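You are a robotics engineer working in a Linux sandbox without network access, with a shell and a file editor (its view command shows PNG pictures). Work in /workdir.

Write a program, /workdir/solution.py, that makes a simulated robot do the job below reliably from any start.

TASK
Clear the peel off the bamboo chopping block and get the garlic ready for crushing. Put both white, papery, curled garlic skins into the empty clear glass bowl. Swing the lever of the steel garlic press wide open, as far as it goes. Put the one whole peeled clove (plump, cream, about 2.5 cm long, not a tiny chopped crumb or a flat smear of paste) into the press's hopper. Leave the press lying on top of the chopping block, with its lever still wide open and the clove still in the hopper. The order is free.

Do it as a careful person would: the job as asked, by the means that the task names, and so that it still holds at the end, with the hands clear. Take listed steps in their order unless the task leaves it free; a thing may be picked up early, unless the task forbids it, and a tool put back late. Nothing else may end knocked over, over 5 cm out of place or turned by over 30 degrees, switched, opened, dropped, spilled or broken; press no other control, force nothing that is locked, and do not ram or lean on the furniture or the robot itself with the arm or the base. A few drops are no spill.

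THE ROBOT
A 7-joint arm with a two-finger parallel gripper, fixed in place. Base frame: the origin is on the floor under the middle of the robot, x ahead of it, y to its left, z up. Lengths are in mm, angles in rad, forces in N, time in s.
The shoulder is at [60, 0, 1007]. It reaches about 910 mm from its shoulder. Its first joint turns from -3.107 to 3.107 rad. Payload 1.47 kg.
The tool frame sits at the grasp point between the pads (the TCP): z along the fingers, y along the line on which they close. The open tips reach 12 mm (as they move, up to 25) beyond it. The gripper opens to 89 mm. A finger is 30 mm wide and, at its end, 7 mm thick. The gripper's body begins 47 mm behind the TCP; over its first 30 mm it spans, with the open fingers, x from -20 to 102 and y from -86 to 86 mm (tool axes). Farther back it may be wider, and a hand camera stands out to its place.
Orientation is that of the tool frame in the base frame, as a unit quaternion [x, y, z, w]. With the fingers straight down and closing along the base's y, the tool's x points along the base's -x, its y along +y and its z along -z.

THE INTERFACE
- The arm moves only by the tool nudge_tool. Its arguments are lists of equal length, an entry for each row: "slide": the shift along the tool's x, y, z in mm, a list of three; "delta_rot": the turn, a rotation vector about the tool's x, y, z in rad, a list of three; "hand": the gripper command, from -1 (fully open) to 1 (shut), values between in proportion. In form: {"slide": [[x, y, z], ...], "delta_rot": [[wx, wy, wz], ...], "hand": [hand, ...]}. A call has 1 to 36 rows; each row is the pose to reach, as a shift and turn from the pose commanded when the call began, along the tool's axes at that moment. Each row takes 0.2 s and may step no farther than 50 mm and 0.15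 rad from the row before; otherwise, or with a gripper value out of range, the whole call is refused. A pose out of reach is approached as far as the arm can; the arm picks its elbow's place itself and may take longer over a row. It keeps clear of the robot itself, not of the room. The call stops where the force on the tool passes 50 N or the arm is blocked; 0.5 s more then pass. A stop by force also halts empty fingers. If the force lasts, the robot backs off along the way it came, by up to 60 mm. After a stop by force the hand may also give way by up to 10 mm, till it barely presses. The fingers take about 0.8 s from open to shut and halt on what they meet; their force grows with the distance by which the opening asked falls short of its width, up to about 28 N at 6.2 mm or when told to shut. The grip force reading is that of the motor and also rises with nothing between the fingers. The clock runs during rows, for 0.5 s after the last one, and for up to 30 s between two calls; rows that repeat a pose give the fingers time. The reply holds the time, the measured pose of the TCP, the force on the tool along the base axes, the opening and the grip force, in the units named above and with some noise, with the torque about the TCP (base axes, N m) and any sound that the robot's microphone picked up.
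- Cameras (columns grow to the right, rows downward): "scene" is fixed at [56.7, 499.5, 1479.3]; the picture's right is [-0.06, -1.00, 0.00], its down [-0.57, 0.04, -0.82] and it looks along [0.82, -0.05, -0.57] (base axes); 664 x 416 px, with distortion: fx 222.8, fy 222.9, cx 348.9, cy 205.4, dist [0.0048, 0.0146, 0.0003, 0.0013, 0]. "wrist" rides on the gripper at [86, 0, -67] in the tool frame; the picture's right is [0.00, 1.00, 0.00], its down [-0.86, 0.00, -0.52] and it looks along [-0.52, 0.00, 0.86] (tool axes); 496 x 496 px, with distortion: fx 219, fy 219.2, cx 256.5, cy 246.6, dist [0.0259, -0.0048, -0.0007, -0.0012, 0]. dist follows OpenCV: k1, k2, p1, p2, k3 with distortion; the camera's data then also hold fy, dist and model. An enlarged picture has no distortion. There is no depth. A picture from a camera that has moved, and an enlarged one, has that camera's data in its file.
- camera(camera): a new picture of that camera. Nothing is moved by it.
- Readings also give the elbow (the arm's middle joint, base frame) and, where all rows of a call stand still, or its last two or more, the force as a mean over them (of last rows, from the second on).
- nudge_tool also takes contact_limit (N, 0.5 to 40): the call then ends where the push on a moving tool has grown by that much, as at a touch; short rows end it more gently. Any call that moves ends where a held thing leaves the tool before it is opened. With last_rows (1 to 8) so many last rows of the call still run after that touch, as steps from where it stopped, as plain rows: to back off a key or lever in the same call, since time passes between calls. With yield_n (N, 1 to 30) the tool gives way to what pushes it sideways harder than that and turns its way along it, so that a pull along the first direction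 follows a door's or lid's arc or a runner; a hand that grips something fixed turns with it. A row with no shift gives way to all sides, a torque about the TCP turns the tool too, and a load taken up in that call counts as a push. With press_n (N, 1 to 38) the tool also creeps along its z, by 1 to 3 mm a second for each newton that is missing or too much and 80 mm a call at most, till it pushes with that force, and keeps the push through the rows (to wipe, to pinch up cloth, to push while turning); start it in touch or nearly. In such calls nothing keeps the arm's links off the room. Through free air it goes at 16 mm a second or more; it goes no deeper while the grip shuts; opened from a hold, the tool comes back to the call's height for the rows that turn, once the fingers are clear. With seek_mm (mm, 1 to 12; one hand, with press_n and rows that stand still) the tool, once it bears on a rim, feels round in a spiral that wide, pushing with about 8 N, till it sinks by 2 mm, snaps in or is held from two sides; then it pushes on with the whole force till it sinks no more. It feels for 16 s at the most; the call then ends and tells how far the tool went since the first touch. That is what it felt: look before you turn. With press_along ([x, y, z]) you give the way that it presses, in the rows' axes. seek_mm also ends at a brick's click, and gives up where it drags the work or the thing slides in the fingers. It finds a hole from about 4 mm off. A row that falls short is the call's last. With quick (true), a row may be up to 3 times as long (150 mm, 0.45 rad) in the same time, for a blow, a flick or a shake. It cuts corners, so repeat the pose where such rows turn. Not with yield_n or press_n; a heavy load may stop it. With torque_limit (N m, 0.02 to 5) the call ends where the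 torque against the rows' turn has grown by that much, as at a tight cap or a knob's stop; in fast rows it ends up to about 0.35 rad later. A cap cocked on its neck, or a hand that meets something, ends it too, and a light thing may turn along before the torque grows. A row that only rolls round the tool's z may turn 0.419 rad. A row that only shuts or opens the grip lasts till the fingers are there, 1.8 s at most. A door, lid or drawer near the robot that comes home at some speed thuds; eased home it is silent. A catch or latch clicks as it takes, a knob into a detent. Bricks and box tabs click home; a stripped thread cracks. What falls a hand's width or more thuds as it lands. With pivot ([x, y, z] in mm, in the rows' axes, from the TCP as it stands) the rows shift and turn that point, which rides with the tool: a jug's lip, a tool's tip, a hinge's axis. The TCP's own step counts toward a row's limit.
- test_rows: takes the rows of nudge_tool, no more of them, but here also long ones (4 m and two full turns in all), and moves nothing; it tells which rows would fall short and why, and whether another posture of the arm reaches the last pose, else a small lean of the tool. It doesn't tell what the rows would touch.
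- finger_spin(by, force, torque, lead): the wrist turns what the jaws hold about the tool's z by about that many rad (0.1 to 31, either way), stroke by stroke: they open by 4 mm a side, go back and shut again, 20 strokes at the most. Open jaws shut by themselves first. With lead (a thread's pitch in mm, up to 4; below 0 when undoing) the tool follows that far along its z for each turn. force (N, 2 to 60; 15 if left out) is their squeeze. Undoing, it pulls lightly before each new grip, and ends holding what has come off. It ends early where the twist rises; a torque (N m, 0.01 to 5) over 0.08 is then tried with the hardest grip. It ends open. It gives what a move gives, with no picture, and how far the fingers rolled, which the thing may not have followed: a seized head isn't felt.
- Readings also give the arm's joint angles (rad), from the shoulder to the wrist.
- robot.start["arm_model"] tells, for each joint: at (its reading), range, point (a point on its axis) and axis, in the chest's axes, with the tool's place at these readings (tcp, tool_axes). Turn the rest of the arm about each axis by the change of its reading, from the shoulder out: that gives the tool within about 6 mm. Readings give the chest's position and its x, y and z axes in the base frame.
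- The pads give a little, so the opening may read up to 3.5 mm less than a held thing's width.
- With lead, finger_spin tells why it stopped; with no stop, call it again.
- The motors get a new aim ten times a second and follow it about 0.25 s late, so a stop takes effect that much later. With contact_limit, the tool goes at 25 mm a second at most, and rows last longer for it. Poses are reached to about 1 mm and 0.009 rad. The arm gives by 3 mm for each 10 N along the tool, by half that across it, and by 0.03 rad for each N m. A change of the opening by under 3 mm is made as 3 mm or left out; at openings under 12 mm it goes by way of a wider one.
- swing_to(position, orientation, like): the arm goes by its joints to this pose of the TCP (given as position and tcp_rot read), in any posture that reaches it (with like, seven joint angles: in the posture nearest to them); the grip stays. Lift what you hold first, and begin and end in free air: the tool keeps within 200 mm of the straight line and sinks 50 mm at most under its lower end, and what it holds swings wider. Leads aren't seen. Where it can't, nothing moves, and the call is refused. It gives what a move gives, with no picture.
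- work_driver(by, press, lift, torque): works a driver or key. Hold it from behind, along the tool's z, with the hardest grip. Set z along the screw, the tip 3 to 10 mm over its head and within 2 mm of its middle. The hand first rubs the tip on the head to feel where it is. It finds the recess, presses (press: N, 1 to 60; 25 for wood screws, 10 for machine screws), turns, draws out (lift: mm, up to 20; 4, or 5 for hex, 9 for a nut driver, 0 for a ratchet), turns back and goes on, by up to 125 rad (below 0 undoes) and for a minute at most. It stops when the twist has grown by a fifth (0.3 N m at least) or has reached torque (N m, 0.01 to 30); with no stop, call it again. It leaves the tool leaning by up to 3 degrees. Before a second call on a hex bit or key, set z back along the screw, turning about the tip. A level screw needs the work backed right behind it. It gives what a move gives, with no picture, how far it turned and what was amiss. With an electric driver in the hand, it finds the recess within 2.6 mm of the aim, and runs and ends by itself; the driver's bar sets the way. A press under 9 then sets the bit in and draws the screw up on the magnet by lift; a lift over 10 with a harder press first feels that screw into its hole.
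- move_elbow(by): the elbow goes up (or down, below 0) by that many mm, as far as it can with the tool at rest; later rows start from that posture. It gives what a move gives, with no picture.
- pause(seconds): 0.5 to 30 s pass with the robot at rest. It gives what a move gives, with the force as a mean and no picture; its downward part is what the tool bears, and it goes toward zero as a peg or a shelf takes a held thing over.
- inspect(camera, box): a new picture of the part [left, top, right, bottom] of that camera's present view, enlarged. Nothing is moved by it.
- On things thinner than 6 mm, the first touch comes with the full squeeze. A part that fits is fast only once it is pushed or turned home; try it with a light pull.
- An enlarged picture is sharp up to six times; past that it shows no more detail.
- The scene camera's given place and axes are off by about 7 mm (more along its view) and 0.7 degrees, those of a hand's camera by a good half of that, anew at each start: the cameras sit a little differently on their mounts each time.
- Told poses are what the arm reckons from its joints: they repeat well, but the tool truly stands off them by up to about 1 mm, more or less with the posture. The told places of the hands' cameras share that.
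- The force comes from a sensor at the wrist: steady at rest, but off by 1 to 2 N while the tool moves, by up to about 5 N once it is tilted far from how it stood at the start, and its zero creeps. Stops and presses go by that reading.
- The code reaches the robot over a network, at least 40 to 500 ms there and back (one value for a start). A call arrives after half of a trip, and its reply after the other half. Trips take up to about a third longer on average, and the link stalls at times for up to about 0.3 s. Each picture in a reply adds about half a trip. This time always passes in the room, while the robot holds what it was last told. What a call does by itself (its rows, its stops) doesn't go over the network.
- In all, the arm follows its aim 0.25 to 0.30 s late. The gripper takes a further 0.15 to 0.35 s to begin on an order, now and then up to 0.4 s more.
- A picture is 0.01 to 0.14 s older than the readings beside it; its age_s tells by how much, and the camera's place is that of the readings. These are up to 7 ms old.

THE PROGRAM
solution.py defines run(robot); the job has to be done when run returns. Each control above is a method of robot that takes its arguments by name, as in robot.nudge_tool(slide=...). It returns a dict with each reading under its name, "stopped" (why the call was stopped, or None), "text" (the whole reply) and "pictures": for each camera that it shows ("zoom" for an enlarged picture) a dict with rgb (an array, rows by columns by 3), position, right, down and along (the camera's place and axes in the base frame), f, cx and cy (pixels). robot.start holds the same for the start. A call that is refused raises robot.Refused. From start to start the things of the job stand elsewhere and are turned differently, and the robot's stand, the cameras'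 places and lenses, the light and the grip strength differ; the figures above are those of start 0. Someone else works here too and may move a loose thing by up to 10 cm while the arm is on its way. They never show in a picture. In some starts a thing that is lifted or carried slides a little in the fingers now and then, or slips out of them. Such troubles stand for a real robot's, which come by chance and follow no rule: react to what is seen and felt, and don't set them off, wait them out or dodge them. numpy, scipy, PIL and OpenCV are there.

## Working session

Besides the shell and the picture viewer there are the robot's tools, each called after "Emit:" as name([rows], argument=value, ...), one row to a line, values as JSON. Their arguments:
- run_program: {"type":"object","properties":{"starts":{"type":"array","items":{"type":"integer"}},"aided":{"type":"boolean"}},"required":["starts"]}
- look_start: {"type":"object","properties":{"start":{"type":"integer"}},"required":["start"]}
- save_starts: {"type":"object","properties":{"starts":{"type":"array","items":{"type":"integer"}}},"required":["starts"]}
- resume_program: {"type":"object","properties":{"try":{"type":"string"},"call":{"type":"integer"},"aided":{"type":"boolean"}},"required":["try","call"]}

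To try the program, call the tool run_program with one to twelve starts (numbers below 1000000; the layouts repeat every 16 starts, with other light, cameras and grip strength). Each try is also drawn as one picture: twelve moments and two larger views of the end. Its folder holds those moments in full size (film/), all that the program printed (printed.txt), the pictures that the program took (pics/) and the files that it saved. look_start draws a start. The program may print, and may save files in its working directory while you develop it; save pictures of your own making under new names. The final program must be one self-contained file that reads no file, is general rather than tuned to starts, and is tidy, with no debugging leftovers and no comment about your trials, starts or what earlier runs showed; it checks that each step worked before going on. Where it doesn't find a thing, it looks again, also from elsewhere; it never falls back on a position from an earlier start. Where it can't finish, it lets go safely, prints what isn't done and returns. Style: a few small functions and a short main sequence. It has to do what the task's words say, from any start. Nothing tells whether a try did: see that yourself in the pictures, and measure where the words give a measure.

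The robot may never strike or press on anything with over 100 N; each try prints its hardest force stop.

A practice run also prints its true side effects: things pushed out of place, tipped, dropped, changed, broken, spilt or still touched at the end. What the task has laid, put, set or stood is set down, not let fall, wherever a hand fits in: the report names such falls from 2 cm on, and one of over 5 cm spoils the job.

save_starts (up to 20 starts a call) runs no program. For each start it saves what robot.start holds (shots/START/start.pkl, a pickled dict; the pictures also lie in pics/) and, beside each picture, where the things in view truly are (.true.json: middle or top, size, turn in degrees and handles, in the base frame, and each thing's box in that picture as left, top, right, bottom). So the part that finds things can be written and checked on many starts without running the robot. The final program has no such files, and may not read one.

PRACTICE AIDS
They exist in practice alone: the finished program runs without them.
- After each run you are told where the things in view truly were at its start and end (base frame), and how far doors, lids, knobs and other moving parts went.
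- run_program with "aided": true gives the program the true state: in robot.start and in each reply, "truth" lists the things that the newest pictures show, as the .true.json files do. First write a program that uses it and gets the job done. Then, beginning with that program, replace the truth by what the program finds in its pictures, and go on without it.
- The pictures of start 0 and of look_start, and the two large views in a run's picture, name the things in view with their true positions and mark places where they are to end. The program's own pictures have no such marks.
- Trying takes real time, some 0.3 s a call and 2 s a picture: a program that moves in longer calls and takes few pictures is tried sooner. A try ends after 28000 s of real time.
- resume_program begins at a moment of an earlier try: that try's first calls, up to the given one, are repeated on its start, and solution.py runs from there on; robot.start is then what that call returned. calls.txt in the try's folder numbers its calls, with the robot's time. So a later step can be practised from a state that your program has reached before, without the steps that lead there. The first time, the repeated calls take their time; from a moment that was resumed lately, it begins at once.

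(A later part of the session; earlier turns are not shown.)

Emit:
run_program(starts=[108,110,111,113,131,145,202,307,419,533])

```text
start 108: the program ran to its end; ended at 263 s after 147 calls; force stops 0; side effects: none; picture: runs/022_start108/film.png
truly, at the start (base frame, mm): garlic skin middle [628.0, -33.0, 929.0], turned 144.0 degrees; glass scraps bowl middle [709.0, -230.0, 913.0], turned -114.0 degrees; garlic skin middle [578.0, -1.0, 931.0], turned -89.0 degrees; garlic press lever middle [497.0, -294.0, 916.0], turned to -0.0 degrees (shut 0.0, open 140.0); peeled garlic clove middle [617.0, 174.0, 930.0], turned -90.0 degrees; garlic press hopper top [474.0, -347.0, 885.0], turned 67.0 degrees; garlic press middle [499.0, -289.0, 901.0], turned 67.0 degrees; chopping block top top [618.0, 174.0, 923.0], turned -90.0 degrees; crumb of garlic middle [502.0, 68.0, 925.0], turned -90.0 degrees; crumb of garlic middle [478.0, 93.0, 925.0], turned -90.0 degrees; garlic paste middle [472.0, 113.0, 925.0]; kitchen paper sheet middle [590.0, -480.0, 880.0], its own corners [[479.0, -376.0, 880.0], [491.0, -595.0, 880.0], [700.0, -584.0, 880.0], [689.0, -365.0, 880.0]], 100% lying open; garlic paste middle [489.0, 151.0, 925.0]
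truly, at the end (base frame, mm): glass scraps bowl middle [709.0, -230.0, 913.0], turned -114.0 degrees; garlic press lever middle [434.0, 408.0, 1012.0], turned to 140.0 degrees (shut 0.0, open 140.0); peeled garlic clove middle [501.0, 339.0, 935.0], turned 8.0 degrees; garlic press hopper top [496.0, 345.0, 927.0], turned -46.0 degrees; garlic press middle [540.0, 299.0, 944.0], turned -46.0 degrees; chopping block top top [618.0, 174.0, 923.0], turned -90.0 degrees; garlic paste middle [460.0, 181.0, 924.0]; crumb of garlic middle [504.0, 214.0, 925.0], turned -90.0 degrees; crumb of garlic middle [516.0, 233.0, 927.0], turned -90.0 degrees; crumb of garlic middle [516.0, 198.0, 926.0], turned -90.0 degrees; garlic paste middle [489.0, 151.0, 925.0]; garlic paste middle [472.0, 113.0, 925.0]; crumb of garlic middle [478.0, 93.0, 925.0], turned -90.0 degrees; crumb of garlic middle [502.0, 68.0, 925.0], turned -90.0 degrees; bamboo chopping block middle [618.0, 174.0, 901.0], turned -90.0 degrees; hob power key middle [545.0, 545.0, 885.0], slid to -0.0 (shut 0.0, open 2.0)
truly, parts that move: garlic press lever turns from 0 (shut) to 140 (open) degrees: -0 at the start, -0 to 140 on the way, 140 at the end; top utensil unit drawer slides from 0 (shut) to 475 (open) mm: 0 at the start, 0 to 0 on the way, 0 at the end; dial turns from 0 (shut) to 355 (open) degrees: 0 at the start, 0 to 0 on the way, 0 at the end; second utensil unit drawer slides from 0 (shut) to 475 (open) mm: 0 at the start, 0 to 0 on the way, 0 at the end; hob power key slides from 0 (shut) to 2 (open) mm: -0 at the start, -0 to -0 on the way, -0 at the end; minus key slides from 0 (shut) to 2 (open) mm: -0 at the start, -0 to -0 on the way, -0 at the end; plus key slides from 0 (shut) to 2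 (open) mm: -0 at the start, -0 to -0 on the way, -0 at the end
Done: both skins in the bowl, the press on the block, the lever wide open, the clove in the hopper.
end 259s, 31 pictures, elbow (1104.9, 340.1) q [1.4 1.1 0.7 2.3 1.4 2.2 2.1] swings 23 86s

start 110: the program ran to its end; ended at 259 s after 147 calls; force stops 0; side effects: none; picture: runs/022_start110/film.png
truly, at the start (base frame, mm): garlic skin middle [474.0, -37.0, 929.0], turned -147.0 degrees; glass scraps bowl middle [577.0, -188.0, 913.0], turned -88.0 degrees; garlic skin middle [623.0, 151.0, 931.0], turned 0.0 degrees; garlic press lever middle [496.0, -374.0, 917.0], turned to -0.0 degrees (shut 0.0, open 140.0); peeled garlic clove middle [517.0, 124.0, 930.0], turned -90.0 degrees; garlic press hopper top [457.0, -417.0, 885.0], turned 48.0 degrees; garlic press middle [499.0, -370.0, 901.0], turned 48.0 degrees; chopping block top top [518.0, 124.0, 923.0], turned -90.0 degrees; garlic paste middle [372.0, 63.0, 925.0]; garlic paste middle [389.0, 102.0, 925.0]
truly, at the end (base frame, mm): garlic skin middle [590.0, -192.0, 891.0], turned 170.0 degrees; glass scraps bowl middle [577.0, -188.0, 913.0], turned -88.0 degrees; garlic skin middle [559.0, -183.0, 893.0], turned -11.0 degrees; garlic press lever middle [469.0, 338.0, 1012.0], turned to 140.0 degrees (shut 0.0, open 140.0); peeled garlic clove middle [522.0, 260.0, 933.0], turned -152.0 degrees; garlic press hopper top [520.0, 266.0, 927.0], turned -55.0 degrees; garlic press middle [556.0, 214.0, 944.0], turned -55.0 degrees; chopping block top top [518.0, 124.0, 923.0], turned -90.0 degrees; crumb of garlic middle [415.0, 183.0, 927.0], turned -90.0 degrees; crumb of garlic middle [404.0, 164.0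, 925.0], turned -90.0 degrees; crumb of garlic middle [416.0, 148.0, 926.0], turned -90.0 degrees; garlic paste middle [360.0, 131.0, 924.0]; garlic paste middle [389.0, 102.0, 925.0]; garlic paste middle [372.0, 63.0, 925.0]; bamboo chopping block middle [518.0, 124.0, 901.0], turned -90.0 degrees; crumb of garlic middle [401.0, 18.0, 925.0], turned -90.0 degrees
truly, parts that move: garlic press lever turns from 0 (shut) to 140 (open) degrees: -0 at the start, -0 to 140 on the way, 140 at the end; top utensil unit drawer slides from 0 (shut) to 475 (open) mm: 0 at the start, 0 to 0 on the way, 0 at the end; dial turns from 0 (shut) to 355 (open) degrees: 0 at the start, 0 to 0 on the way, 0 at the end; second utensil unit drawer slides from 0 (shut) to 475 (open) mm: 0 at the start, 0 to 0 on the way, 0 at the end; hob power key slides from 0 (shut) to 2 (open) mm: -0 at the start, -0 to -0 on the way, -0 at the end; minus key slides from 0 (shut) to 2 (open) mm: -0 at the start, -0 to -0 on the way, -0 at the end; plus key slides from 0 (shut) to 2 (open) mm: -0 at the start, -0 to -0 on the way, -0 at the end; front right zone key slides from 0 (shut) to 2 (open) mm: -0 at the start, -0 to -0 on the way, -0 at the end
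Done: both skins in the bowl, the press on the block, the lever wide open, the clove in the hopper.
end 255s, 31 pictures, elbow (1103.0, 335.1) q [1.3 1.1 0.6 2.4 1.3 2.3 2.2] swings 23 84s

start 111: the program ran to its end; ended at 284 s after 148 calls; force stops 0; side effects: none; picture: runs/022_start111/film.png
truly, at the start (base frame, mm): garlic skin middle [524.0, 351.0, 929.0], turned 130.0 degrees; glass scraps bowl middle [584.0, -68.0, 913.0], turned 94.0 degrees; garlic skin middle [603.0, 240.0, 931.0], turned -80.0 degrees; garlic press lever middle [463.0, -58.0, 916.0], turned to -0.0 degrees (shut 0.0, open 140.0); peeled garlic clove middle [518.0, 274.0, 930.0], turned -90.0 degrees; garlic press hopper top [459.0, -1.0, 885.0], turned -86.0 degrees; garlic press middle [463.0, -64.0, 901.0], turned -86.0 degrees; chopping block top top [518.0, 274.0, 923.0], turned -90.0 degrees; crumb of garlic middle [378.0, 193.0, 925.0], turned -90.0 degrees; garlic paste middle [372.0, 213.0, 925.0]; garlic paste middle [389.0, 252.0, 925.0]; garlic paste middle [360.0, 281.0, 924.0]; crumb of garlic middle [416.0, 298.0, 926.0], turned -90.0 degrees; crumb of garlic middle [404.0, 314.0, 925.0], turned -90.0 degrees; crumb of garlic middle [415.0, 333.0, 927.0], turned -90.0 degrees; bamboo chopping block middle [518.0, 274.0, 901.0], turned -90.0 degrees
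truly, at the end (base frame, mm): garlic skin middle [605.0, -66.0, 891.0], turned 14.0 degrees; glass scraps bowl middle [584.0, -68.0, 913.0], turned 94.0 degrees; garlic skin middle [572.0, -66.0, 893.0], turned -180.0 degrees; garlic press lever middle [431.0, 66.0, 1012.0], turned to 140.0 degrees (shut 0.0, open 140.0); peeled garlic clove middle [446.0, 149.0, 933.0], turned -104.0 degrees; garlic press hopper top [441.0, 154.0, 927.0], turned 84.0 degrees; garlic press middle [447.0, 216.0, 944.0], turned 84.0 degrees; chopping block top top [518.0, 274.0, 923.0], turned -90.0 degrees; crumb of garlic middle [378.0, 193.0, 925.0], turned -90.0 degrees; crumb of garlic middle [402.0, 168.0, 925.0], turned -90.0 degrees; garlic paste middle [372.0, 213.0, 925.0]; garlic paste middle [389.0, 252.0, 925.0]; garlic paste middle [360.0, 281.0, 924.0]; crumb of garlic middle [416.0, 298.0, 926.0], turned -90.0 degrees; crumb of garlic middle [404.0, 314.0, 925.0], turned -90.0 degrees; crumb of garlic middle [416.0, 333.0, 927.0], turned -90.0 degrees
truly, parts that move: garlic press lever turns from 0 (shut) to 140 (open) degrees: -0 at the start, -0 to 140 on the way, 140 at the end
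Done: both skins in the bowl, the press on the block, the lever wide open, the clove in the hopper.
end 280s, 31 pictures, elbow (1117.8, 194.0) q [1.2 1.1 1.4 2.4 0.6 2.2 2.3] swings 23 93s

start 113: the program ran to its end; ended at 358 s after 176 calls; force stops 0; side effects: none; picture: runs/022_start113/film.png
truly, at the start (base frame, mm): garlic skin middle [523.0, 136.0, 929.0], turned 40.0 degrees; glass scraps bowl middle [603.0, -27.0, 913.0], turned 114.0 degrees; garlic skin middle [583.0, 365.0, 931.0], turned 172.0 degrees; garlic press lever middle [518.0, -187.0, 916.0], turned to -0.0 degrees (shut 0.0, open 140.0); peeled garlic clove middle [517.0, 324.0, 930.0], turned -90.0 degrees; garlic press hopper top [461.0, -195.0, 885.0], turned 8.0 degrees; garlic press middle [523.0, -186.0, 901.0], turned 8.0 degrees; chopping block top top [517.0, 324.0, 923.0], turned -90.0 degrees; crumb of garlic middle [378.0, 243.0, 925.0], turned -90.0 degrees; garlic paste middle [372.0, 263.0, 925.0]; garlic paste middle [389.0, 302.0, 925.0]; garlic paste middle [360.0, 331.0, 924.0]; crumb of garlic middle [416.0, 348.0, 926.0], turned -90.0 degrees; crumb of garlic middle [404.0, 364.0, 925.0], turned -90.0 degrees; crumb of garlic middle [415.0, 383.0, 927.0], turned -90.0 degrees; bamboo chopping block middle [517.0, 324.0, 901.0], turned -90.0 degrees
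truly, at the end (base frame, mm): garlic skin middle [540.0, -29.0, 891.0], turned 13.0 degrees; glass scraps bowl middle [519.0, -33.0, 913.0], turned 115.0 degrees; garlic skin middle [508.0, -32.0, 893.0], turned -178.0 degrees; garlic press lever middle [365.0, 290.0, 1012.0], turned to 140.0 degrees (shut 0.0, open 140.0); peeled garlic clove middle [441.0, 244.0, 933.0], turned -14.0 degrees; garlic press hopper top [437.0, 239.0, 927.0], turned -36.0 degrees; garlic press middle [489.0, 202.0, 944.0], turned -36.0 degrees; chopping block top top [518.0, 324.0, 923.0], turned -90.0 degrees; crumb of garlic middle [402.0, 218.0, 925.0], turned -90.0 degrees; crumb of garlic middle [378.0, 243.0, 925.0], turned -90.0 degrees; garlic paste middle [372.0, 263.0, 925.0]; garlic paste middle [389.0, 302.0, 925.0]; garlic paste middle [360.0, 331.0, 924.0]; crumb of garlic middle [416.0, 348.0, 926.0], turned -90.0 degrees; crumb of garlic middle [404.0, 364.0, 925.0], turned -90.0 degrees; crumb of garlic middle [416.0, 383.0, 927.0], turned -90.0 degrees
truly, parts that move: garlic press lever turns from 0 (shut) to 140 (open) degrees: -0 at the start, -0 to 140 on the way, 140 at the end; dial turns from 0 (shut) to 355 (open) degrees: 0 at the start, 0 to 0 on the way, 0 at the end; second utensil unit drawer slides from 0 (shut) to 475 (open) mm: 0 at the start, 0 to 0 on the way, 0 at the end
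Setback: what was carried slipped out.
Done: both skins in the bowl, the press on the block, the lever wide open, the clove in the hopper.
end 354s, 38 pictures, elbow (1115.8, 332.8) q [1.  1.  0.9 2.4 1.1 2.2 2.2] swings 26 104s

start 131: the program ran to its end; ended at 592 s after 342 calls; force stops 0; side effects: none; picture: runs/022_start131/film.png
truly, at the start (base frame, mm): garlic skin middle [674.0, 280.0, 929.0], turned 65.0 degrees; glass scraps bowl middle [627.0, -132.0, 913.0], turned 85.0 degrees; garlic skin middle [560.0, 233.0, 931.0], turned -16.0 degrees; garlic press lever middle [441.0, -182.0, 916.0], turned to -0.0 degrees (shut 0.0, open 140.0); peeled garlic clove middle [517.0, 224.0, 930.0], turned -90.0 degrees; garlic press hopper top [498.0, -186.0, 885.0], turned 176.0 degrees; garlic press middle [435.0, -182.0, 901.0], turned 176.0 degrees; chopping block top top [518.0, 224.0, 923.0], turned -90.0 degrees; garlic paste middle [360.0, 231.0, 924.0]; crumb of garlic middle [404.0, 264.0, 925.0], turned -90.0 degrees; garlic paste middle [389.0, 202.0, 925.0]; crumb of garlic middle [415.0, 283.0, 927.0], turned -90.0 degrees; crumb of garlic middle [416.0, 248.0, 926.0], turned -90.0 degrees; garlic paste middle [372.0, 163.0, 925.0]; bamboo chopping block middle [518.0, 224.0, 901.0], turned -90.0 degrees
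truly, at the end (base frame, mm): garlic skin middle [641.0, -137.0, 891.0], turned 5.0 degrees; glass scraps bowl middle [627.0, -132.0, 913.0], turned 85.0 degrees; garlic skin middle [591.0, 79.0, 931.0], turned 5.0 degrees; garlic press lever middle [425.0, 428.0, 1012.0], turned to 140.0 degrees (shut 0.0, open 140.0); peeled garlic clove middle [490.0, 360.0, 935.0], turned 8.0 degrees; garlic press hopper top [487.0, 365.0, 927.0], turned -46.0 degrees; garlic press middle [530.0, 320.0, 944.0], turned -46.0 degrees; chopping block top top [516.0, 224.0, 923.0], turned -90.0 degrees; crumb of garlic middle [415.0, 282.0, 927.0], turned -90.0 degrees; crumb of garlic middle [403.0, 264.0, 925.0], turned -90.0 degrees; crumb of garlic middle [415.0, 247.0, 926.0], turned -90.0 degrees; garlic paste middle [359.0, 230.0, 924.0]; garlic paste middle [388.0, 201.0, 925.0]; garlic paste middle [370.0, 163.0, 925.0]; crumb of garlic middle [400.0, 117.0, 925.0], turned -90.0 degrees; bamboo chopping block middle [516.0, 224.0, 901.0], turned -90.0 degrees
truly, parts that move: garlic press lever turns from 0 (shut) to 140 (open) degrees: -0 at the start, -0 to 140 on the way, 140 at the end; salt mill top turns from 0 (shut) to 360 (open) degrees: 0 at the start, 0 to 0 on the way, 0 at the end; minus key slides from 0 (shut) to 2 (open) mm: -0 at the start, -0 to -0 on the way, -0 at the end; hob power key slides from 0 (shut) to 2 (open) mm: -0 at the start, -0 to -0 on the way, -0 at the end; plus key slides from 0 (shut) to 2 (open) mm: -0 at the start, -0 to -0 on the way, -0 at the end; back right zone key slides from 0 (shut) to 2 (open) mm: -0 at the start, -0 to -0 on the way, -0 at the end; front right zone key slides from 0 (shut) to 2 (open) mm: -0 at the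 start, -0 to -0 on the way, -0 at the end; front left zone key slides from 0 (shut) to 2 (open) mm: -0 at the start, -0 to -0 on the way, -0 at the end
Setback: what was carried slipped out.
Setback: what was carried slipped out.
Setback: what was carried slipped out.
Setback: the skin is no longer where it was.
Setback: the skin is no longer where it was.
Setback: the skin is no longer where it was.
Setback: the skin is no longer where it was.
Setback: the skin is no longer where it was.
Setback: the press is no longer where it was.
Not done: both skins in the bowl.
end 588s, 83 pictures, elbow (1094.0, 344.1) q [1.4 1.1 0.7 2.4 1.4 2.2 2.1] swings 66 218s

start 145: the program ran to its end; ended at 252 s after 147 calls; force stops 0; side effects: none; picture: runs/022_start145/film.png
truly, at the start (base frame, mm): garlic skin middle [523.0, 136.0, 929.0], turned 40.0 degrees; glass scraps bowl middle [603.0, -27.0, 913.0], turned 114.0 degrees; garlic skin middle [583.0, 365.0, 931.0], turned 172.0 degrees; garlic press lever middle [518.0, -187.0, 916.0], turned to -0.0 degrees (shut 0.0, open 140.0); peeled garlic clove middle [518.0, 324.0, 930.0], turned -90.0 degrees; garlic press hopper top [461.0, -195.0, 885.0], turned 8.0 degrees; garlic press middle [523.0, -187.0, 901.0], turned 8.0 degrees; chopping block top top [518.0, 324.0, 923.0], turned -90.0 degrees; garlic paste middle [372.0, 263.0, 925.0]; garlic paste middle [360.0, 331.0, 924.0]; garlic paste middle [389.0, 302.0, 925.0]; crumb of garlic middle [416.0, 348.0, 926.0], turned -90.0 degrees; crumb of garlic middle [404.0, 364.0, 925.0], turned -90.0 degrees; crumb of garlic middle [415.0, 383.0, 927.0], turned -90.0 degrees; bamboo chopping block middle [518.0, 324.0, 901.0], turned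 -90.0 degrees
truly, at the end (base frame, mm): garlic skin middle [624.0, -25.0, 891.0], turned 12.0 degrees; glass scraps bowl middle [603.0, -27.0, 913.0], turned 114.0 degrees; garlic skin middle [591.0, -26.0, 893.0], turned -175.0 degrees; garlic press lever middle [369.0, 309.0, 1012.0], turned to 140.0 degrees (shut 0.0, open 140.0); peeled garlic clove middle [445.0, 253.0, 935.0], turned 1.0 degrees; garlic press hopper top [440.0, 258.0, 927.0], turned -36.0 degrees; garlic press middle [492.0, 221.0, 944.0], turned -36.0 degrees; chopping block top top [518.0, 324.0, 923.0], turned -90.0 degrees; crumb of garlic middle [402.0, 218.0, 925.0], turned -90.0 degrees; crumb of garlic middle [378.0, 243.0, 925.0], turned -90.0 degrees; garlic paste middle [372.0, 263.0, 925.0]; garlic paste middle [389.0, 302.0, 925.0]; garlic paste middle [360.0, 331.0, 924.0]; crumb of garlic middle [416.0, 348.0, 926.0], turned -90.0 degrees; crumb of garlic middle [404.0, 364.0, 925.0], turned -90.0 degrees; crumb of garlic middle [416.0, 383.0, 927.0], turned -90.0 degrees
truly, parts that move: garlic press lever turns from 0 (shut) to 140 (open) degrees: -0 at the start, -0 to 140 on the way, 140 at the end; dial turns from 0 (shut) to 355 (open) degrees: 0 at the start, 0 to 0 on the way, 0 at the end
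Done: both skins in the bowl, the press on the block, the lever wide open, the clove in the hopper.
end 248s, 31 pictures, elbow (1115.9, 334.1) q [0.9 1.  1.1 2.4 1.3 2.3 2.2] swings 22 76s

start 202: the program ran to its end; ended at 304 s after 173 calls; force stops 0; side effects: none; picture: runs/022_start202/film.png
truly, at the start (base frame, mm): garlic skin middle [495.0, 187.0, 929.0], turned 110.0 degrees; glass scraps bowl middle [559.0, -265.0, 913.0], turned 165.0 degrees; garlic skin middle [618.0, 182.0, 931.0], turned 145.0 degrees; garlic press lever middle [376.0, -197.0, 916.0], turned to -0.0 degrees (shut 0.0, open 140.0); peeled garlic clove middle [467.0, 124.0, 930.0], turned -90.0 degrees; garlic press hopper top [419.0, -158.0, 885.0], turned -138.0 degrees; garlic press middle [372.0, -200.0, 901.0], turned -138.0 degrees; chopping block top top [468.0, 124.0, 923.0], turned -90.0 degrees; crumb of garlic middle [365.0, 183.0, 927.0], turned -90.0 degrees; crumb of garlic middle [354.0, 164.0, 925.0], turned -90.0 degrees; crumb of garlic middle [366.0, 148.0, 926.0], turned -90.0 degrees; garlic paste middle [310.0, 131.0, 924.0]; garlic paste middle [339.0, 102.0, 925.0]; garlic paste middle [322.0, 63.0, 925.0]; crumb of garlic middle [328.0, 43.0, 925.0], turned -90.0 degrees; bamboo chopping block middle [468.0, 124.0, 901.0], turned -90.0 degrees
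truly, at the end (base frame, mm): garlic skin middle [579.0, -271.0, 891.0], turned -14.0 degrees; glass scraps bowl middle [559.0, -265.0, 913.0], turned 165.0 degrees; garlic skin middle [551.0, -261.0, 893.0], turned 158.0 degrees; garlic press lever middle [304.0, 312.0, 1012.0], turned to 140.0 degrees (shut 0.0, open 140.0); peeled garlic clove middle [388.0, 273.0, 933.0], turned 89.0 degrees; garlic press hopper top [383.0, 274.0, 927.0], turned -26.0 degrees; garlic press middle [440.0, 247.0, 944.0], turned -26.0 degrees; chopping block top top [468.0, 124.0, 923.0], turned -90.0 degrees; crumb of garlic middle [354.0, 164.0, 925.0], turned -90.0 degrees; garlic paste middle [310.0, 131.0, 924.0]; crumb of garlic middle [365.0, 183.0, 927.0], turned -90.0 degrees; crumb of garlic middle [366.0, 148.0, 926.0], turned -90.0 degrees; garlic paste middle [339.0, 102.0, 925.0]; garlic paste middle [322.0, 63.0, 925.0]; crumb of garlic middle [328.0, 43.0, 925.0], turned -90.0 degrees; crumb of garlic middle [351.0, 18.0, 925.0], turned -90.0 degrees
truly, parts that move: garlic press lever turns from 0 (shut) to 140 (open) degrees: -0 at the start, -0 to 140 on the way, 140 at the end; hob power key slides from 0 (shut) to 2 (open) mm: -0 at the start, -0 to -0 on the way, -0 at the end; salt mill top turns from 0 (shut) to 360 (open) degrees: 0 at the start, 0 to 0 on the way, 0 at the end; minus key slides from 0 (shut) to 2 (open) mm: -0 at the start, -0 to -0 on the way, -0 at the end
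Setback: the press is no longer where it was.
Done: both skins in the bowl, the press on the block, the lever wide open, the clove in the hopper.
end 300s, 36 pictures, elbow (1115.8, 337.0) q [1.  1.3 2.4 2.5 1.  2.2 2.3] swings 27 101s

start 307: the program ran to its end; ended at 250 s after 145 calls; force stops 0; side effects: none; picture: runs/022_start307/film.png
truly, at the start (base frame, mm): garlic skin middle [674.0, 280.0, 929.0], turned 65.0 degrees; glass scraps bowl middle [627.0, -132.0, 913.0], turned 85.0 degrees; garlic skin middle [560.0, 233.0, 931.0], turned -16.0 degrees; garlic press lever middle [441.0, -182.0, 916.0], turned to -0.0 degrees (shut 0.0, open 140.0); peeled garlic clove middle [517.0, 224.0, 930.0], turned -90.0 degrees; garlic press hopper top [498.0, -186.0, 885.0], turned 176.0 degrees; garlic press middle [435.0, -182.0, 901.0], turned 176.0 degrees; chopping block top top [518.0, 224.0, 923.0], turned -90.0 degrees; kitchen paper sheet middle [490.0, -430.0, 880.0], its own corners [[379.0, -326.0, 880.0], [391.0, -545.0, 880.0], [601.0, -534.0, 880.0], [589.0, -315.0, 880.0]], 100% lying open
truly, at the end (base frame, mm): glass scraps bowl middle [627.0, -132.0, 913.0], turned 85.0 degrees; garlic press lever middle [422.0, 426.0, 1012.0], turned to 140.0 degrees (shut 0.0, open 140.0); peeled garlic clove middle [486.0, 370.0, 933.0], turned -13.0 degrees; garlic press hopper top [485.0, 363.0, 927.0], turned -45.0 degrees; garlic press middle [530.0, 319.0, 944.0], turned -45.0 degrees; chopping block top top [518.0, 224.0, 923.0], turned -90.0 degrees; crumb of garlic middle [416.0, 283.0, 927.0], turned -90.0 degrees; crumb of garlic middle [404.0, 264.0, 925.0], turned -90.0 degrees; crumb of garlic middle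 [416.0, 248.0, 926.0], turned -90.0 degrees; garlic paste middle [360.0, 231.0, 924.0]; garlic paste middle [389.0, 202.0, 925.0]; garlic paste middle [372.0, 163.0, 925.0]; crumb of garlic middle [402.0, 118.0, 925.0], turned -90.0 degrees; bamboo chopping block middle [518.0, 224.0, 901.0], turned -90.0 degrees; hob power key middle [445.0, 595.0, 885.0], slid to -0.0 (shut 0.0, open 2.0); minus key middle [485.0, 595.0, 885.0], slid to -0.0 (shut 0.0, open 2.0)
truly, parts that move: garlic press lever turns from 0 (shut) to 140 (open) degrees: -0 at the start, -0 to 140 on the way, 140 at the end; plus key slides from 0 (shut) to 2 (open) mm: -0 at the start, -0 to -0 on the way, -0 at the end; minus key slides from 0 (shut) to 2 (open) mm: -0 at the start, -0 to -0 on the way, -0 at the end; front right zone key slides from 0 (shut) to 2 (open) mm: -0 at the start, -0 to -0 on the way, -0 at the end; hob power key slides from 0 (shut) to 2 (open) mm: -0 at the start, -0 to -0 on the way, -0 at the end; salt mill top turns from 0 (shut) to 360 (open) degrees: 0 at the start, 0 to 0 on the way, 0 at the end; top utensil unit drawer slides from 0 (shut) to 475 (open) mm: 0 at the start, 0 to 0 on the way, 0 at the end
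Done: both skins in the bowl, the press on the block, the lever wide open, the clove in the hopper.
end 246s, 31 pictures, elbow (1111.2, 88.0) q [1.5 1.  0.5 2.4 1.3 2.2 2.1] swings 22 79s

start 419: the program ran to its end; ended at 284 s after 159 calls; force stops 0; side effects: none; picture: runs/022_start419/film.png
truly, at the start (base frame, mm): garlic skin middle [674.0, 280.0, 929.0], turned 65.0 degrees; glass scraps bowl middle [627.0, -132.0, 913.0], turned 85.0 degrees; garlic skin middle [560.0, 233.0, 931.0], turned -16.0 degrees; garlic press lever middle [441.0, -182.0, 916.0], turned to -0.0 degrees (shut 0.0, open 140.0); peeled garlic clove middle [517.0, 224.0, 930.0], turned -90.0 degrees; garlic press hopper top [498.0, -186.0, 885.0], turned 176.0 degrees; garlic press middle [435.0, -182.0, 901.0], turned 176.0 degrees; chopping block top top [518.0, 224.0, 923.0], turned -90.0 degrees; crumb of garlic middle [402.0, 118.0, 925.0], turned -90.0 degrees; crumb of garlic middle [378.0, 143.0, 925.0], turned -90.0 degrees; garlic paste middle [372.0, 163.0, 925.0]; garlic paste middle [389.0, 202.0, 925.0]
truly, at the end (base frame, mm): garlic skin middle [648.0, -135.0, 892.0], turned 9.0 degrees; glass scraps bowl middle [627.0, -132.0, 913.0], turned 85.0 degrees; garlic press lever middle [421.0, 427.0, 1012.0], turned to 140.0 degrees (shut 0.0, open 140.0); peeled garlic clove middle [483.0, 365.0, 933.0], turned 43.0 degrees; garlic press hopper top [483.0, 365.0, 927.0], turned -45.0 degrees; garlic press middle [528.0, 320.0, 944.0], turned -45.0 degrees; chopping block top top [518.0, 224.0, 923.0], turned -90.0 degrees; crumb of garlic middle [416.0, 283.0, 927.0], turned -90.0 degrees; crumb of garlic middle [404.0,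 264.0, 925.0], turned -90.0 degrees; crumb of garlic middle [416.0, 248.0, 926.0], turned -90.0 degrees; garlic paste middle [360.0, 231.0, 924.0]; garlic paste middle [389.0, 202.0, 925.0]; garlic paste middle [372.0, 163.0, 925.0]; crumb of garlic middle [402.0, 118.0, 925.0], turned -90.0 degrees; bamboo chopping block middle [518.0, 224.0, 901.0], turned -90.0 degrees; hob power key middle [445.0, 595.0, 885.0], slid to -0.0 (shut 0.0, open 2.0)
truly, parts that move: garlic press lever turns from 0 (shut) to 140 (open) degrees: -0 at the start, -0 to 140 on the way, 140 at the end; salt mill top turns from 0 (shut) to 360 (open) degrees: 0 at the start, 0 to 0 on the way, 0 at the end; top utensil unit drawer slides from 0 (shut) to 475 (open) mm: 0 at the start, 0 to 0 on the way, 0 at the end; minus key slides from 0 (shut) to 2 (open) mm: -0 at the start, -0 to -0 on the way, -0 at the end; hob power key slides from 0 (shut) to 2 (open) mm: -0 at the start, -0 to -0 on the way, -0 at the end; plus key slides from 0 (shut) to 2 (open) mm: -0 at the start, -0 to -0 on the way, -0 at the end; front right zone key slides from 0 (shut) to 2 (open) mm: -0 at the start, -0 to -0 on the way, -0 at the end
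Done: both skins in the bowl, the press on the block, the lever wide open, the clove in the hopper.
end 281s, 33 pictures, elbow (1097.9, 343.0) q [1.4 1.1 0.7 2.4 1.4 2.3 2.1] swings 24 90s

start 533: the program ran to its end; ended at 251 s after 149 calls; force stops 0; side effects: none; picture: runs/022_start533/film.png
truly, at the start (base frame, mm): garlic skin middle [645.0, 269.0, 929.0], turned -99.0 degrees; glass scraps bowl middle [631.0, -16.0, 913.0], turned 39.0 degrees; garlic skin middle [446.0, 177.0, 931.0], turned 131.0 degrees; garlic press lever middle [422.0, -163.0, 916.0], turned to -0.0 degrees (shut 0.0, open 140.0); peeled garlic clove middle [567.0, 324.0, 930.0], turned -90.0 degrees; garlic press hopper top [429.0, -106.0, 885.0], turned -98.0 degrees; garlic press middle [421.0, -168.0, 901.0], turned -98.0 degrees; chopping block top top [567.0, 324.0, 923.0], turned -90.0 degrees; kitchen paper sheet middle [540.0, -330.0, 880.0], its own corners [[429.0, -226.0, 880.0], [441.0, -445.0, 880.0], [651.0, -434.0, 880.0], [639.0, -215.0, 880.0]], 100% lying open
truly, at the end (base frame, mm): garlic skin middle [645.0, -15.0, 891.0], turned -175.0 degrees; glass scraps bowl middle [631.0, -16.0, 913.0], turned 39.0 degrees; garlic skin middle [620.0, -16.0, 893.0], turned -173.0 degrees; garlic press lever middle [503.0, 90.0, 1012.0], turned to 140.0 degrees (shut 0.0, open 140.0); peeled garlic clove middle [493.0, 174.0, 934.0], turned -103.0 degrees; garlic press hopper top [497.0, 178.0, 927.0], turned 94.0 degrees; garlic press middle [493.0, 241.0, 944.0], turned 94.0 degrees; chopping block top top [568.0, 324.0, 923.0], turned -90.0 degrees; crumb of garlic middle [451.0, 218.0, 925.0], turned -90.0 degrees; crumb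 of garlic middle [428.0, 243.0, 925.0], turned -90.0 degrees; garlic paste middle [422.0, 263.0, 925.0]; garlic paste middle [439.0, 302.0, 925.0]; garlic paste middle [410.0, 331.0, 924.0]; crumb of garlic middle [466.0, 348.0, 926.0], turned -90.0 degrees; crumb of garlic middle [454.0, 364.0, 925.0], turned -90.0 degrees; crumb of garlic middle [465.0, 383.0, 927.0], turned -90.0 degrees
truly, parts that move: garlic press lever turns from 0 (shut) to 140 (open) degrees: -0 at the start, -0 to 140 on the way, 140 at the end
Done: both skins in the bowl, the press on the block, the lever wide open, the clove in the hopper.
end 248s, 31 pictures, elbow (1115.9, 180.0) q [1.3 1.1 1.  2.4 1.3 2.3 2.2] swings 23 83s
```

```bash
cd /workdir && cut -c1-170 runs/022_start131/log.txt
```

```text
block [518.5  223.75 923.7   -0.  ] score 0.51 mount [ 2.919 -3.976 -7.342 -0.001  0.006  0.01 ] []
   bit clove [518. 224. 924.] [24.47 18.59 -0.05  0.03] sc 12.5 mf 1.0
   bit clove [361. 229. 924.] [32.07 20.26 -0.12 -0.01] sc 9.0 mf 8.9
   bit clove [518. 225. 924.] [26.5  18.16 -0.05  0.03] sc 18.7 mf 1.1
   bit skin [562. 234. 924.] [33.42 15.64 -0.21 -0.11] sc 17.9 mf 1.5
   bit skin [672. 281. 924.] [29.34 19.2  -0.25 -0.15] sc 16.5 mf 1.9
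   bit clove [518. 225. 924.] [26.02 18.3  -0.05  0.03] sc 14.8 mf 0.3
   bit clove [518. 225. 924.] [26.03 19.28 -0.04  0.03] sc 13.4 mf 1.2
   bit clove [361. 233. 924.] [30.08 18.84 -0.13 -0.02] sc 9.5 mf 8.6
   bowl [ 627. -132.  881.] 0.86 
   in bowl 0 true 0
[48s #28] straddle
   bit skin [562. 232. 924.] [32.6  15.03 -0.21 -0.1 ] sc 19.1 mf 2.3
   bit clove [518. 225. 924.] [25.71 17.94 -0.05  0.03] sc 16.8 mf 0.5
   bit skin [563. 232. 924.] [36.52 15.18 -0.18 -0.08] sc 20.0 mf 5.7
   lower -0.7 [563.3 232.8 923. ] lean 0.4 q7 0.826 open 33.2 0.1
   pinch 13.6 15.2 6.4 z 923.2
[77s #44] lay_in_bowl
      STOP row 9: the held thing left the tool; the commande [606.  32. 979.] 12.4 0.1
Setback: what was carried slipped out.
   bowl [ 627. -132.  881.] 0.86 
   in bowl 0 true 0
[88s #52] straddle
   bit skin [673. 280. 924.] [29.03 18.82 -0.25 -0.15] sc 18.7 mf 1.9
   bit skin [675. 281. 924.] [31.65 18.46 -0.25 -0.15] sc 12.7 mf 1.4
   lower -0.7 [675.  280.4 923. ] lean 0.4 q7 -0.393 open 33.2 0.2
   pinch 16.7 20.1 13.3 z 923.5
[117s #67] lay_in_bowl
      STOP row 2: the held thing left the tool; the commande [674. 280. 960.] 16.7 0.0
Setback: what was carried slipped out.
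   bowl [ 628. -132.  881.] 0.86 
   in bowl 0 true 0
   bit skin [674. 278. 924.] [29.27 18.83 -0.25 -0.15] sc 14.5 mf 1.9
[132s #77] straddle
   bit skin [674. 278. 924.] [29.03 18.81 -0.25 -0.15] sc 17.9 mf 1.9
   bit skin [675. 279. 924.] [31.74 18.56 -0.25 -0.14] sc 14.5 mf 1.3
   lower -0.6 [675.7 278.3 923.1] lean 0.0 q7 -0.436 open 31.6 0.2
      STOP row 3: the held thing left the tool; the commande [676. 278. 953.] 15.2 1.5
   pinch 13.6 16.7 10.6 z 926.3
[161s #93] lay_in_bowl
      STOP row 2: the held thing left the tool; the commande [676. 279. 968.] 11.5 0.1
Setback: what was carried slipped out.
   bowl [ 628. -132.  881.] 0.86 
   in bowl 0 true 0
   bit skin [743. 338. 881.] [36.11  9.18 -0.22 -0.11] sc 13.0 mf 8.5
   bit skin [676. 277. 924.] [29.53 18.85 -0.25 -0.15] sc 14.9 mf 1.8
[174s #103] straddle
   bit skin [675. 277. 924.] [29.02 18.76 -0.25 -0.15] sc 17.6 mf 2.0
   bit skin [677. 278. 924.] [31.8  18.27 -0.25 -0.15] sc 14.6 mf 1.4
   lower -0.7 [678.  277.3 923. ] lean 0.3 q7 -0.45 open 32.9 0.3
   pinch 16.7 20.1 13.8 z 923.4
[201s #118] lay_in_bowl
   there? True 0.71 [ 0.25  2.    0.   -0.02] 
   lower -0.3 [ 640.6 -135.5  885.4] lean 0.3 q7 -0.07 open 20.1 11.3
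   bowl [ 627. -132.  881.] 0.86 
   in bowl 1 true 0
   bit skin [749. 337. 881.] [38.47  9.01 -0.22 -0.11] sc 13.4 mf 9.5
[228s #133] straddle
   bit skin [742. 340. 881.] [31.8   9.05 -0.2  -0.1 ] sc 7.8 mf 9.2
   bit skin [738. 340. 881.] [32.69 10.11 -0.18 -0.09] sc 8.8 mf 9.4
   lower 4.4 [737.8 339.6 885.1] lean 12.3 q7 0.581 open 34.1 0.1
[242s #142] rake_closer
   bowl [ 628. -132.  881.] 0.85 
   in bowl 1 true 0
   bit skin [742. 338. 881.] [33.38  9.53 -0.22 -0.11] sc 12.3 mf 7.5
[261s #155] straddle
Setback: the skin is no longer where it was.
   bowl [ 628. -132.  881.] 0.86 
   in bowl 1 true 0
   bit skin [753. 338. 881.] [30.38  9.65 -0.21 -0.11] sc 17.9 mf 7.9
   bit skin [737. 234. 881.] [24.94 11.38 -0.25 -0.13] sc 5.7 mf 7.9
[277s #166] straddle
   bit skin [737. 340. 881.] [31.84  8.97 -0.2  -0.1 ] sc 8.9 mf 9.8
   bit skin [737. 339. 881.] [30.85 10.35 -0.18 -0.09] sc 8.1 mf 9.6
   lower 3.8 [737.6 339.6 884.5] lean 11.4 q7 0.576 open 33.2 0.3
[292s #175] rake_closer
   bowl [ 628. -132.  881.] 0.86 
   in bowl 1 true 0
[306s #185] straddle
Setback: the skin is no longer where it was.
   bowl [ 628. -132.  881.] 0.86 
   in bowl 1 true 0
   bit skin [748. 338. 881.] [38.87  9.41 -0.22 -0.11] sc 14.6 mf 9.1
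[333s #202] straddle
   bit skin [742. 340. 881.] [36.57  9.24 -0.2  -0.1 ] sc 8.3 mf 9.2
   bit skin [737. 339. 881.] [29.96 10.13 -0.18 -0.09] sc 7.7 mf 10.0
   lower 4.2 [736.3 339.6 884.9] lean 11.7 q7 0.59 open 33.2 0.0
[348s #211] rake_closer
   bowl [ 627. -132.  881.] 0.85 
   in bowl 1 true 0
   bit skin [736. 233. 881.] [27.1   9.99 -0.25 -0.13] sc 6.8 mf 8.4
[368s #224] straddle
Setback: the skin is no longer where it was.
   bowl [ 627. -132.  881.] 0.86 
   in bowl 1 true 0
   bit skin [736. 235. 881.] [27.02 12.09 -0.25 -0.13] sc 6.1 mf 5.7
[383s #235] straddle
Setback: the skin is no longer where it was.
   bowl [ 627. -132.  881.] 0.86 
   in bowl 1 true 0
   bit skin [737. 233. 881.] [36.   10.91 -0.25 -0.13] sc 6.9 mf 6.2
[402s #249] straddle
Setback: the skin is no longer where it was.
      REFUSED swing_to it found no way there; nothing moved
   press [ 523.12 -187.29  880.7     3.07] 0.6 0.3 lever 0 loaded False 
[414s #255] move_press [468.63 383.79 923.7    5.48]
   there? True 0.57 [-2.25 -0.25  0.   -0.  ] 
   lower 0.2 [490.  361.4 929.9] lean 0.0 q7 -1.508 open 34.1 28.0
   press [469.13 383.35 923.7    5.48] 0.68 0.52 lever 0 loaded False 
[451s #270] swing_lever
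   there? False 0.05 [7.5  9.75 0.   0.01] 
Setback: the press is no longer where it was.
   press [581.29 431.58 923.7    5.04] 0.65 0.42 lever 0 loaded False 
[475s #281] move_press [468.63 383.79 923.7    5.48]
   there? True 0.54 [ 0.   -0.25  0.   -0.  ] 
   lower 0.0 [490.5 361.3 929.7] lean 0.3 q7 -1.609 open 34.1 28.2
   press [469.38 383.85 923.7    5.49] 0.68 0.51 lever 0 loaded False 
[505s #296] swing_lever
   there? True 0.6 [ 0.    1.25  0.   -0.02] 
   press [469.33 382.58 923.7    5.49] 0.71 0.41 lever 142 loaded False 
[537s #309] load_clove
[537s #309] straddle
   bit clove [517. 224. 924.] [25.84 18.29 -0.05  0.03] sc 17.0 mf 0.6
   bit clove [518. 224. 924.] [27.73 18.29 -0.04  0.04] sc 17.7 mf 2.4
   lower -0.8 [518.3 224.8 922.9] lean 0.1 q7 2.002 open 33.2 0.0
   pinch 13.6 17.1 14.5 z 924.8
   there? True 0.73 [-1.    0.    0.    0.01] 
   lower 0.5 [487.  365.1 953.2] lean 0.3 q7 1.543 open 17.1 15.9
   press [468.82 382.87 923.7    5.49] 0.72 0.41 lever 140 loaded True 
Not done: both skins in the bowl.
end 588s, 83 pictures, elbow (1094.0, 344.1) q [1.4 1.1 0.7 2.4 1.4 2.2 2.1] swings 66 218s
```

```bash
cd /workdir && for s in 113 202 419; do echo == $s; cut -c1-150 runs/022_start$s/log.txt | grep -v "^   bit" ; done; cat dev/lab.py
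```

```text
== 113
block [518.25 322.   923.38  -0.  ] score 0.5 mount [-0.707  0.067  3.171 -0.001  0.002  0.   ] []
   bowl [604. -27. 880.] 0.84 
   in bowl 0 true 0
[53s #28] straddle
   lower -0.6 [526.  137.8 922.8] lean 0.3 q7 -0.161 open 32.8 0.1
   pinch 19.8 20.0 9.4 z 923.3
[80s #42] lay_in_bowl
   there? False 0.15 [-8.5   9.75  0.   -0.06] 
   bowl [520. -33. 880.] 0.86 
   there? True 0.74 [-1.    1.5   0.    0.04] 
   lower -0.2 [533.1 -34.  885.2] lean 0.1 q7 -0.014 open 20.0 9.7
   bowl [520. -33. 880.] 0.85 
   in bowl 1 true 0
[111s #59] straddle
   lower -0.3 [583.  364.6 923.1] lean 0.1 q7 0.829 open 32.4 0.4
   pinch 13.6 15.2 6.4 z 923.3
[144s #75] lay_in_bowl
      STOP row 4: the held thing left the tool; the commande [584. 365. 977.] 12.4 0.0
Setback: what was carried slipped out.
   bowl [520. -33. 880.] 0.84 
   in bowl 1 true 0
[162s #85] straddle
   lower -0.5 [582.2 368.3 922.9] lean 0.1 q7 0.541 open 33.2 0.1
   pinch 13.6 15.6 6.0 z 923.3
[190s #101] lay_in_bowl
   there? True 0.73 [ 1.    0.5   0.   -0.05] 
   lower -0.1 [507.6 -32.2 885.3] lean 0.1 q7 0.007 open 15.6 5.3
   bowl [520. -33. 880.] 0.84 
   in bowl 2 true 0
      REFUSED swing_to it found no way there; nothing moved
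   press [ 437.19 -198.53  880.38    0.14] 0.55 0.32 lever 0 loaded False 
[222s #115] move_press [418.08 252.25 923.38   5.65]
   there? True 0.52 [ 0.5 -1.   0.   0. ] 
   lower 0.9 [442.8 234.1 930.3] lean 0.2 q7 1.143 open 34.0 27.9
   press [417.53 252.61 923.38   5.66] 0.63 0.49 lever 0 loaded False 
[259s #130] swing_lever
   there? True 0.52 [-0.25  2.    0.   -0.01] 
   press [416.84 251.88 923.38   5.67] 0.59 0.39 lever 138 loaded False 
[294s #143] load_clove
[294s #143] straddle
   lower -0.6 [519.  323.7 922.8] lean 0.0 q7 2.154 open 33.2 0.1
   pinch 13.6 17.2 14.0 z 924.8
   there? True 0.75 [ 4.5   0.5   0.   -0.02] 
   lower 0.8 [438.  238.1 953.2] lean 0.0 q7 1.176 open 17.2 16.6
   press [416.14 252.72 923.38   5.67] 0.59 0.41 lever 138 loaded True 
Done: both skins in the bowl, the press on the block, the lever wide open, the clove in the hopper.
end 354s, 38 pictures, elbow (1115.8, 332.8) q [1.  1.  0.9 2.4 1.1 2.2 2.2] swings 26 104s
== 202
block [468.5  125.25 922.85   0.  ] score 0.51 mount [-3.343 -0.364 -0.159  0.013  0.002 -0.008] []
   bowl [ 561. -266.  880.] 0.87 
   in bowl 0 true 0
[41s #28] straddle
   lower 1.1 [497.4 189.6 923.9] lean 0.2 q7 -1.246 open 33.1 0.0
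   pinch 16.7 20.3 8.2 z 924.4
[64s #43] lay_in_bowl
   there? True 0.73 [-2.   -1.5   0.   -0.08] 
   lower 1.8 [ 572.3 -271.6  886.6] lean 0.1 q7 -0.14 open 20.3 8.2
   bowl [ 561. -266.  880.] 0.87 
   in bowl 1 true 0
[86s #55] straddle
   lower 1.4 [617.2 184.  924.2] lean 0.1 q7 1.035 open 32.5 0.1
   pinch 10.5 15.7 12.2 z 924.6
[112s #72] lay_in_bowl
   there? True 0.64 [-1.25 -1.5   0.    0.1 ] 
   lower 1.6 [ 549.9 -260.2  886.4] lean 0.3 q7 -0.061 open 15.7 12.1
   bowl [ 561. -266.  880.] 0.87 
   in bowl 2 true 0
      REFUSED swing_to it found no way there; nothing moved
   press [ 438.66 -140.32  879.85    3.89] 0.62 0.42 lever 0 loaded False 
[139s #86] move_press [358.36 285.15 922.85   5.83]
   there? True 0.44 [-2.5  -1.5   0.    0.01] 
   lower 0.2 [386.4 271.4 929. ] lean 0.3 q7 -2.039 open 33.9 26.6
   press [361.04 285.47 922.85   5.84] 0.65 0.46 lever 0 loaded False 
[172s #101] swing_lever
   there? False 0.07 [-5.75 -9.75  0.    0.04] 
Setback: the press is no longer where it was.
   press [397.44 235.5  922.85   5.9 ] 0.65 0.4 lever 0 loaded False 
[197s #112] move_press [358.36 285.15 922.85   5.83]
   there? True 0.54 [-2.    1.    0.   -0.01] 
   lower 0.5 [386.9 271.5 929.3] lean 0.3 q7 1.129 open 33.9 27.1
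   press [359.79 286.47 922.85   5.84] 0.65 0.47 lever 0 loaded False 
[224s #127] swing_lever
   there? True 0.55 [-2.5   1.25  0.   -0.01] 
   press [361.92 285.93 922.85   5.84] 0.6 0.41 lever 140 loaded False 
[254s #140] load_clove
[254s #140] straddle
   lower 1.0 [469.2 126.4 923.8] lean 0.0 q7 1.829 open 33.1 0.1
   pinch 13.6 17.1 7.0 z 925.9
   there? True 0.78 [-0.25 -0.75  0.    0.  ] 
   lower 2.7 [385.2 276.2 954.5] lean 0.1 q7 1.124 open 17.1 6.9
   press [360.78 286.13 922.85   5.85] 0.61 0.42 lever 140 loaded True 
Done: both skins in the bowl, the press on the block, the lever wide open, the clove in the hopper.
end 300s, 36 pictures, elbow (1115.8, 337.0) q [1.  1.3 2.4 2.5 1.  2.2 2.3] swings 27 101s
== 419
block [517.5  223.75 923.68   0.  ] score 0.49 mount [-0.117  3.19  -4.808 -0.003  0.002 -0.008] []
   bowl [ 627. -132.  881.] 0.86 
   in bowl 0 true 0
[45s #28] straddle
   lower -0.5 [675.2 281.3 923.2] lean 0.3 q7 -0.41 open 33.2 0.4
   pinch 16.7 20.0 8.7 z 923.7
[70s #43] lay_in_bowl
   there? True 0.75 [ 0.5  -0.5   0.    0.12] 
   lower 0.1 [ 640.6 -135.   885.8] lean 0.3 q7 -0.091 open 20.4 8.0
   bowl [ 627. -132.  881.] 0.87 
   in bowl 1 true 0
[91s #55] straddle
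   lower -0.2 [562.2 233.  923.5] lean 0.2 q7 0.817 open 32.3 0.1
   pinch 10.5 15.3 14.6 z 923.8
[116s #72] lay_in_bowl
   there? True 0.7 [ 0.75  0.25  0.   -0.05] 
   lower 2.7 [ 614.6 -129.3  888.4] lean 0.2 q7 -0.061 open 14.8 13.7
   bowl [ 627. -132.  881.] 0.87 
   in bowl 2 true 0
      REFUSED swing_to it found no way there; nothing moved
   press [ 522.35 -187.14  880.68    3.08] 0.54 0.26 lever 0 loaded False 
[144s #86] move_press [467.36 383.71 923.68   5.48]
   there? True 0.55 [ 0.5  -0.5   0.   -0.01] 
   lower 0.1 [488.6 361.5 929.8] lean 0.4 q7 -1.517 open 34.0 27.8
   press [466.12 383.51 923.68   5.49] 0.66 0.56 lever 0 loaded False 
[178s #101] swing_lever
   there? True 0.56 [-1.25  1.75  0.    0.  ] 
      STOP row 7: the held thing left the tool; the commande [ 550.  299. 1048.] 0.0 16.0
   press [465.24 382.93 923.68   5.5 ] 0.67 0.56 lever 0 loaded False 
[203s #113] swing_lever
   there? True 0.55 [-1.25  1.    0.    0.01] 
   press [464.37 381.84 923.68   5.51] 0.71 0.39 lever 140 loaded False 
[233s #126] load_clove
[233s #126] straddle
   lower -0.5 [517.1 224.7 923.2] lean 0.3 q7 1.991 open 33.2 0.6
   pinch 13.6 17.2 9.1 z 925.6
   there? True 0.74 [-1.25 -0.25  0.    0.  ] 
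   lower 0.7 [482.4 364.5 953.4] lean 0.5 q7 1.534 open 16.8 16.0
   press [464.09 382.11 923.68   5.51] 0.71 0.38 lever 140 loaded True 
Done: both skins in the bowl, the press on the block, the lever wide open, the clove in the hopper.
end 281s, 33 pictures, elbow (1097.9, 343.0) q [1.4 1.1 0.7 2.4 1.4 2.3 2.1] swings 24 90s
import sys,glob,pickle
exec(open('/workdir/dev/main.py').read())
np.set_printoptions(precision=2,suppress=True,linewidth=190)
def load(run):
    S=pickle.load(open(run+'/shots.pkl','rb'))
    for s in S:
        st=s['state']; s['mk']=lambda s=s,st=st:View(s['pic'],np.array(st['position']),Rotation.from_quat(st['tcp_rot']).as_matrix(),st['opening'],s['mount'])
    return S
def T(s,n): return [t for t in s['truth'] if t['name']==n]
def true_press(s):
    l,t=T(s,'garlic press lever'),T(s,'garlic press')
    if l and t: return np.r_[l[0]['pivot'][:2],l[0]['pivot'][2]-36,np.radians(t[0]['yaw'])],l[0]['now']
    return None,None
def bgr(v,k=1): return cv2.resize(v.rgb[...,::-1],None,fx=k,fy=k,interpolation=cv2.INTER_CUBIC).copy()
def draw(im,v,strokes,place,col=(0,0,255),k=1):
    for a,b in ((v.project(placed(strokes,place))+0.5)*k-0.5)[strokes[:,0,3]>0]: cv2.line(im,tuple((a*16).astype(int)),tuple((b*16).astype(int)),col,1,cv2.LINE_AA,4)
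def montage(ims,cols,name='tmp/m.png',size=None):
    ims=[cv2.resize(i,(size,size),interpolation=cv2.INTER_AREA) if size else i for i in ims]
    while len(ims)%cols: ims.append(np.zeros_like(ims[0]))
    cv2.imwrite(name,np.vstack([np.hstack(ims[i:i+cols]) for i in range(0,len(ims),cols)]))
def heat(x,top): return cv2.applyColorMap(np.clip(x/top*255,0,255).astype(np.uint8),cv2.COLORMAP_TURBO)
```

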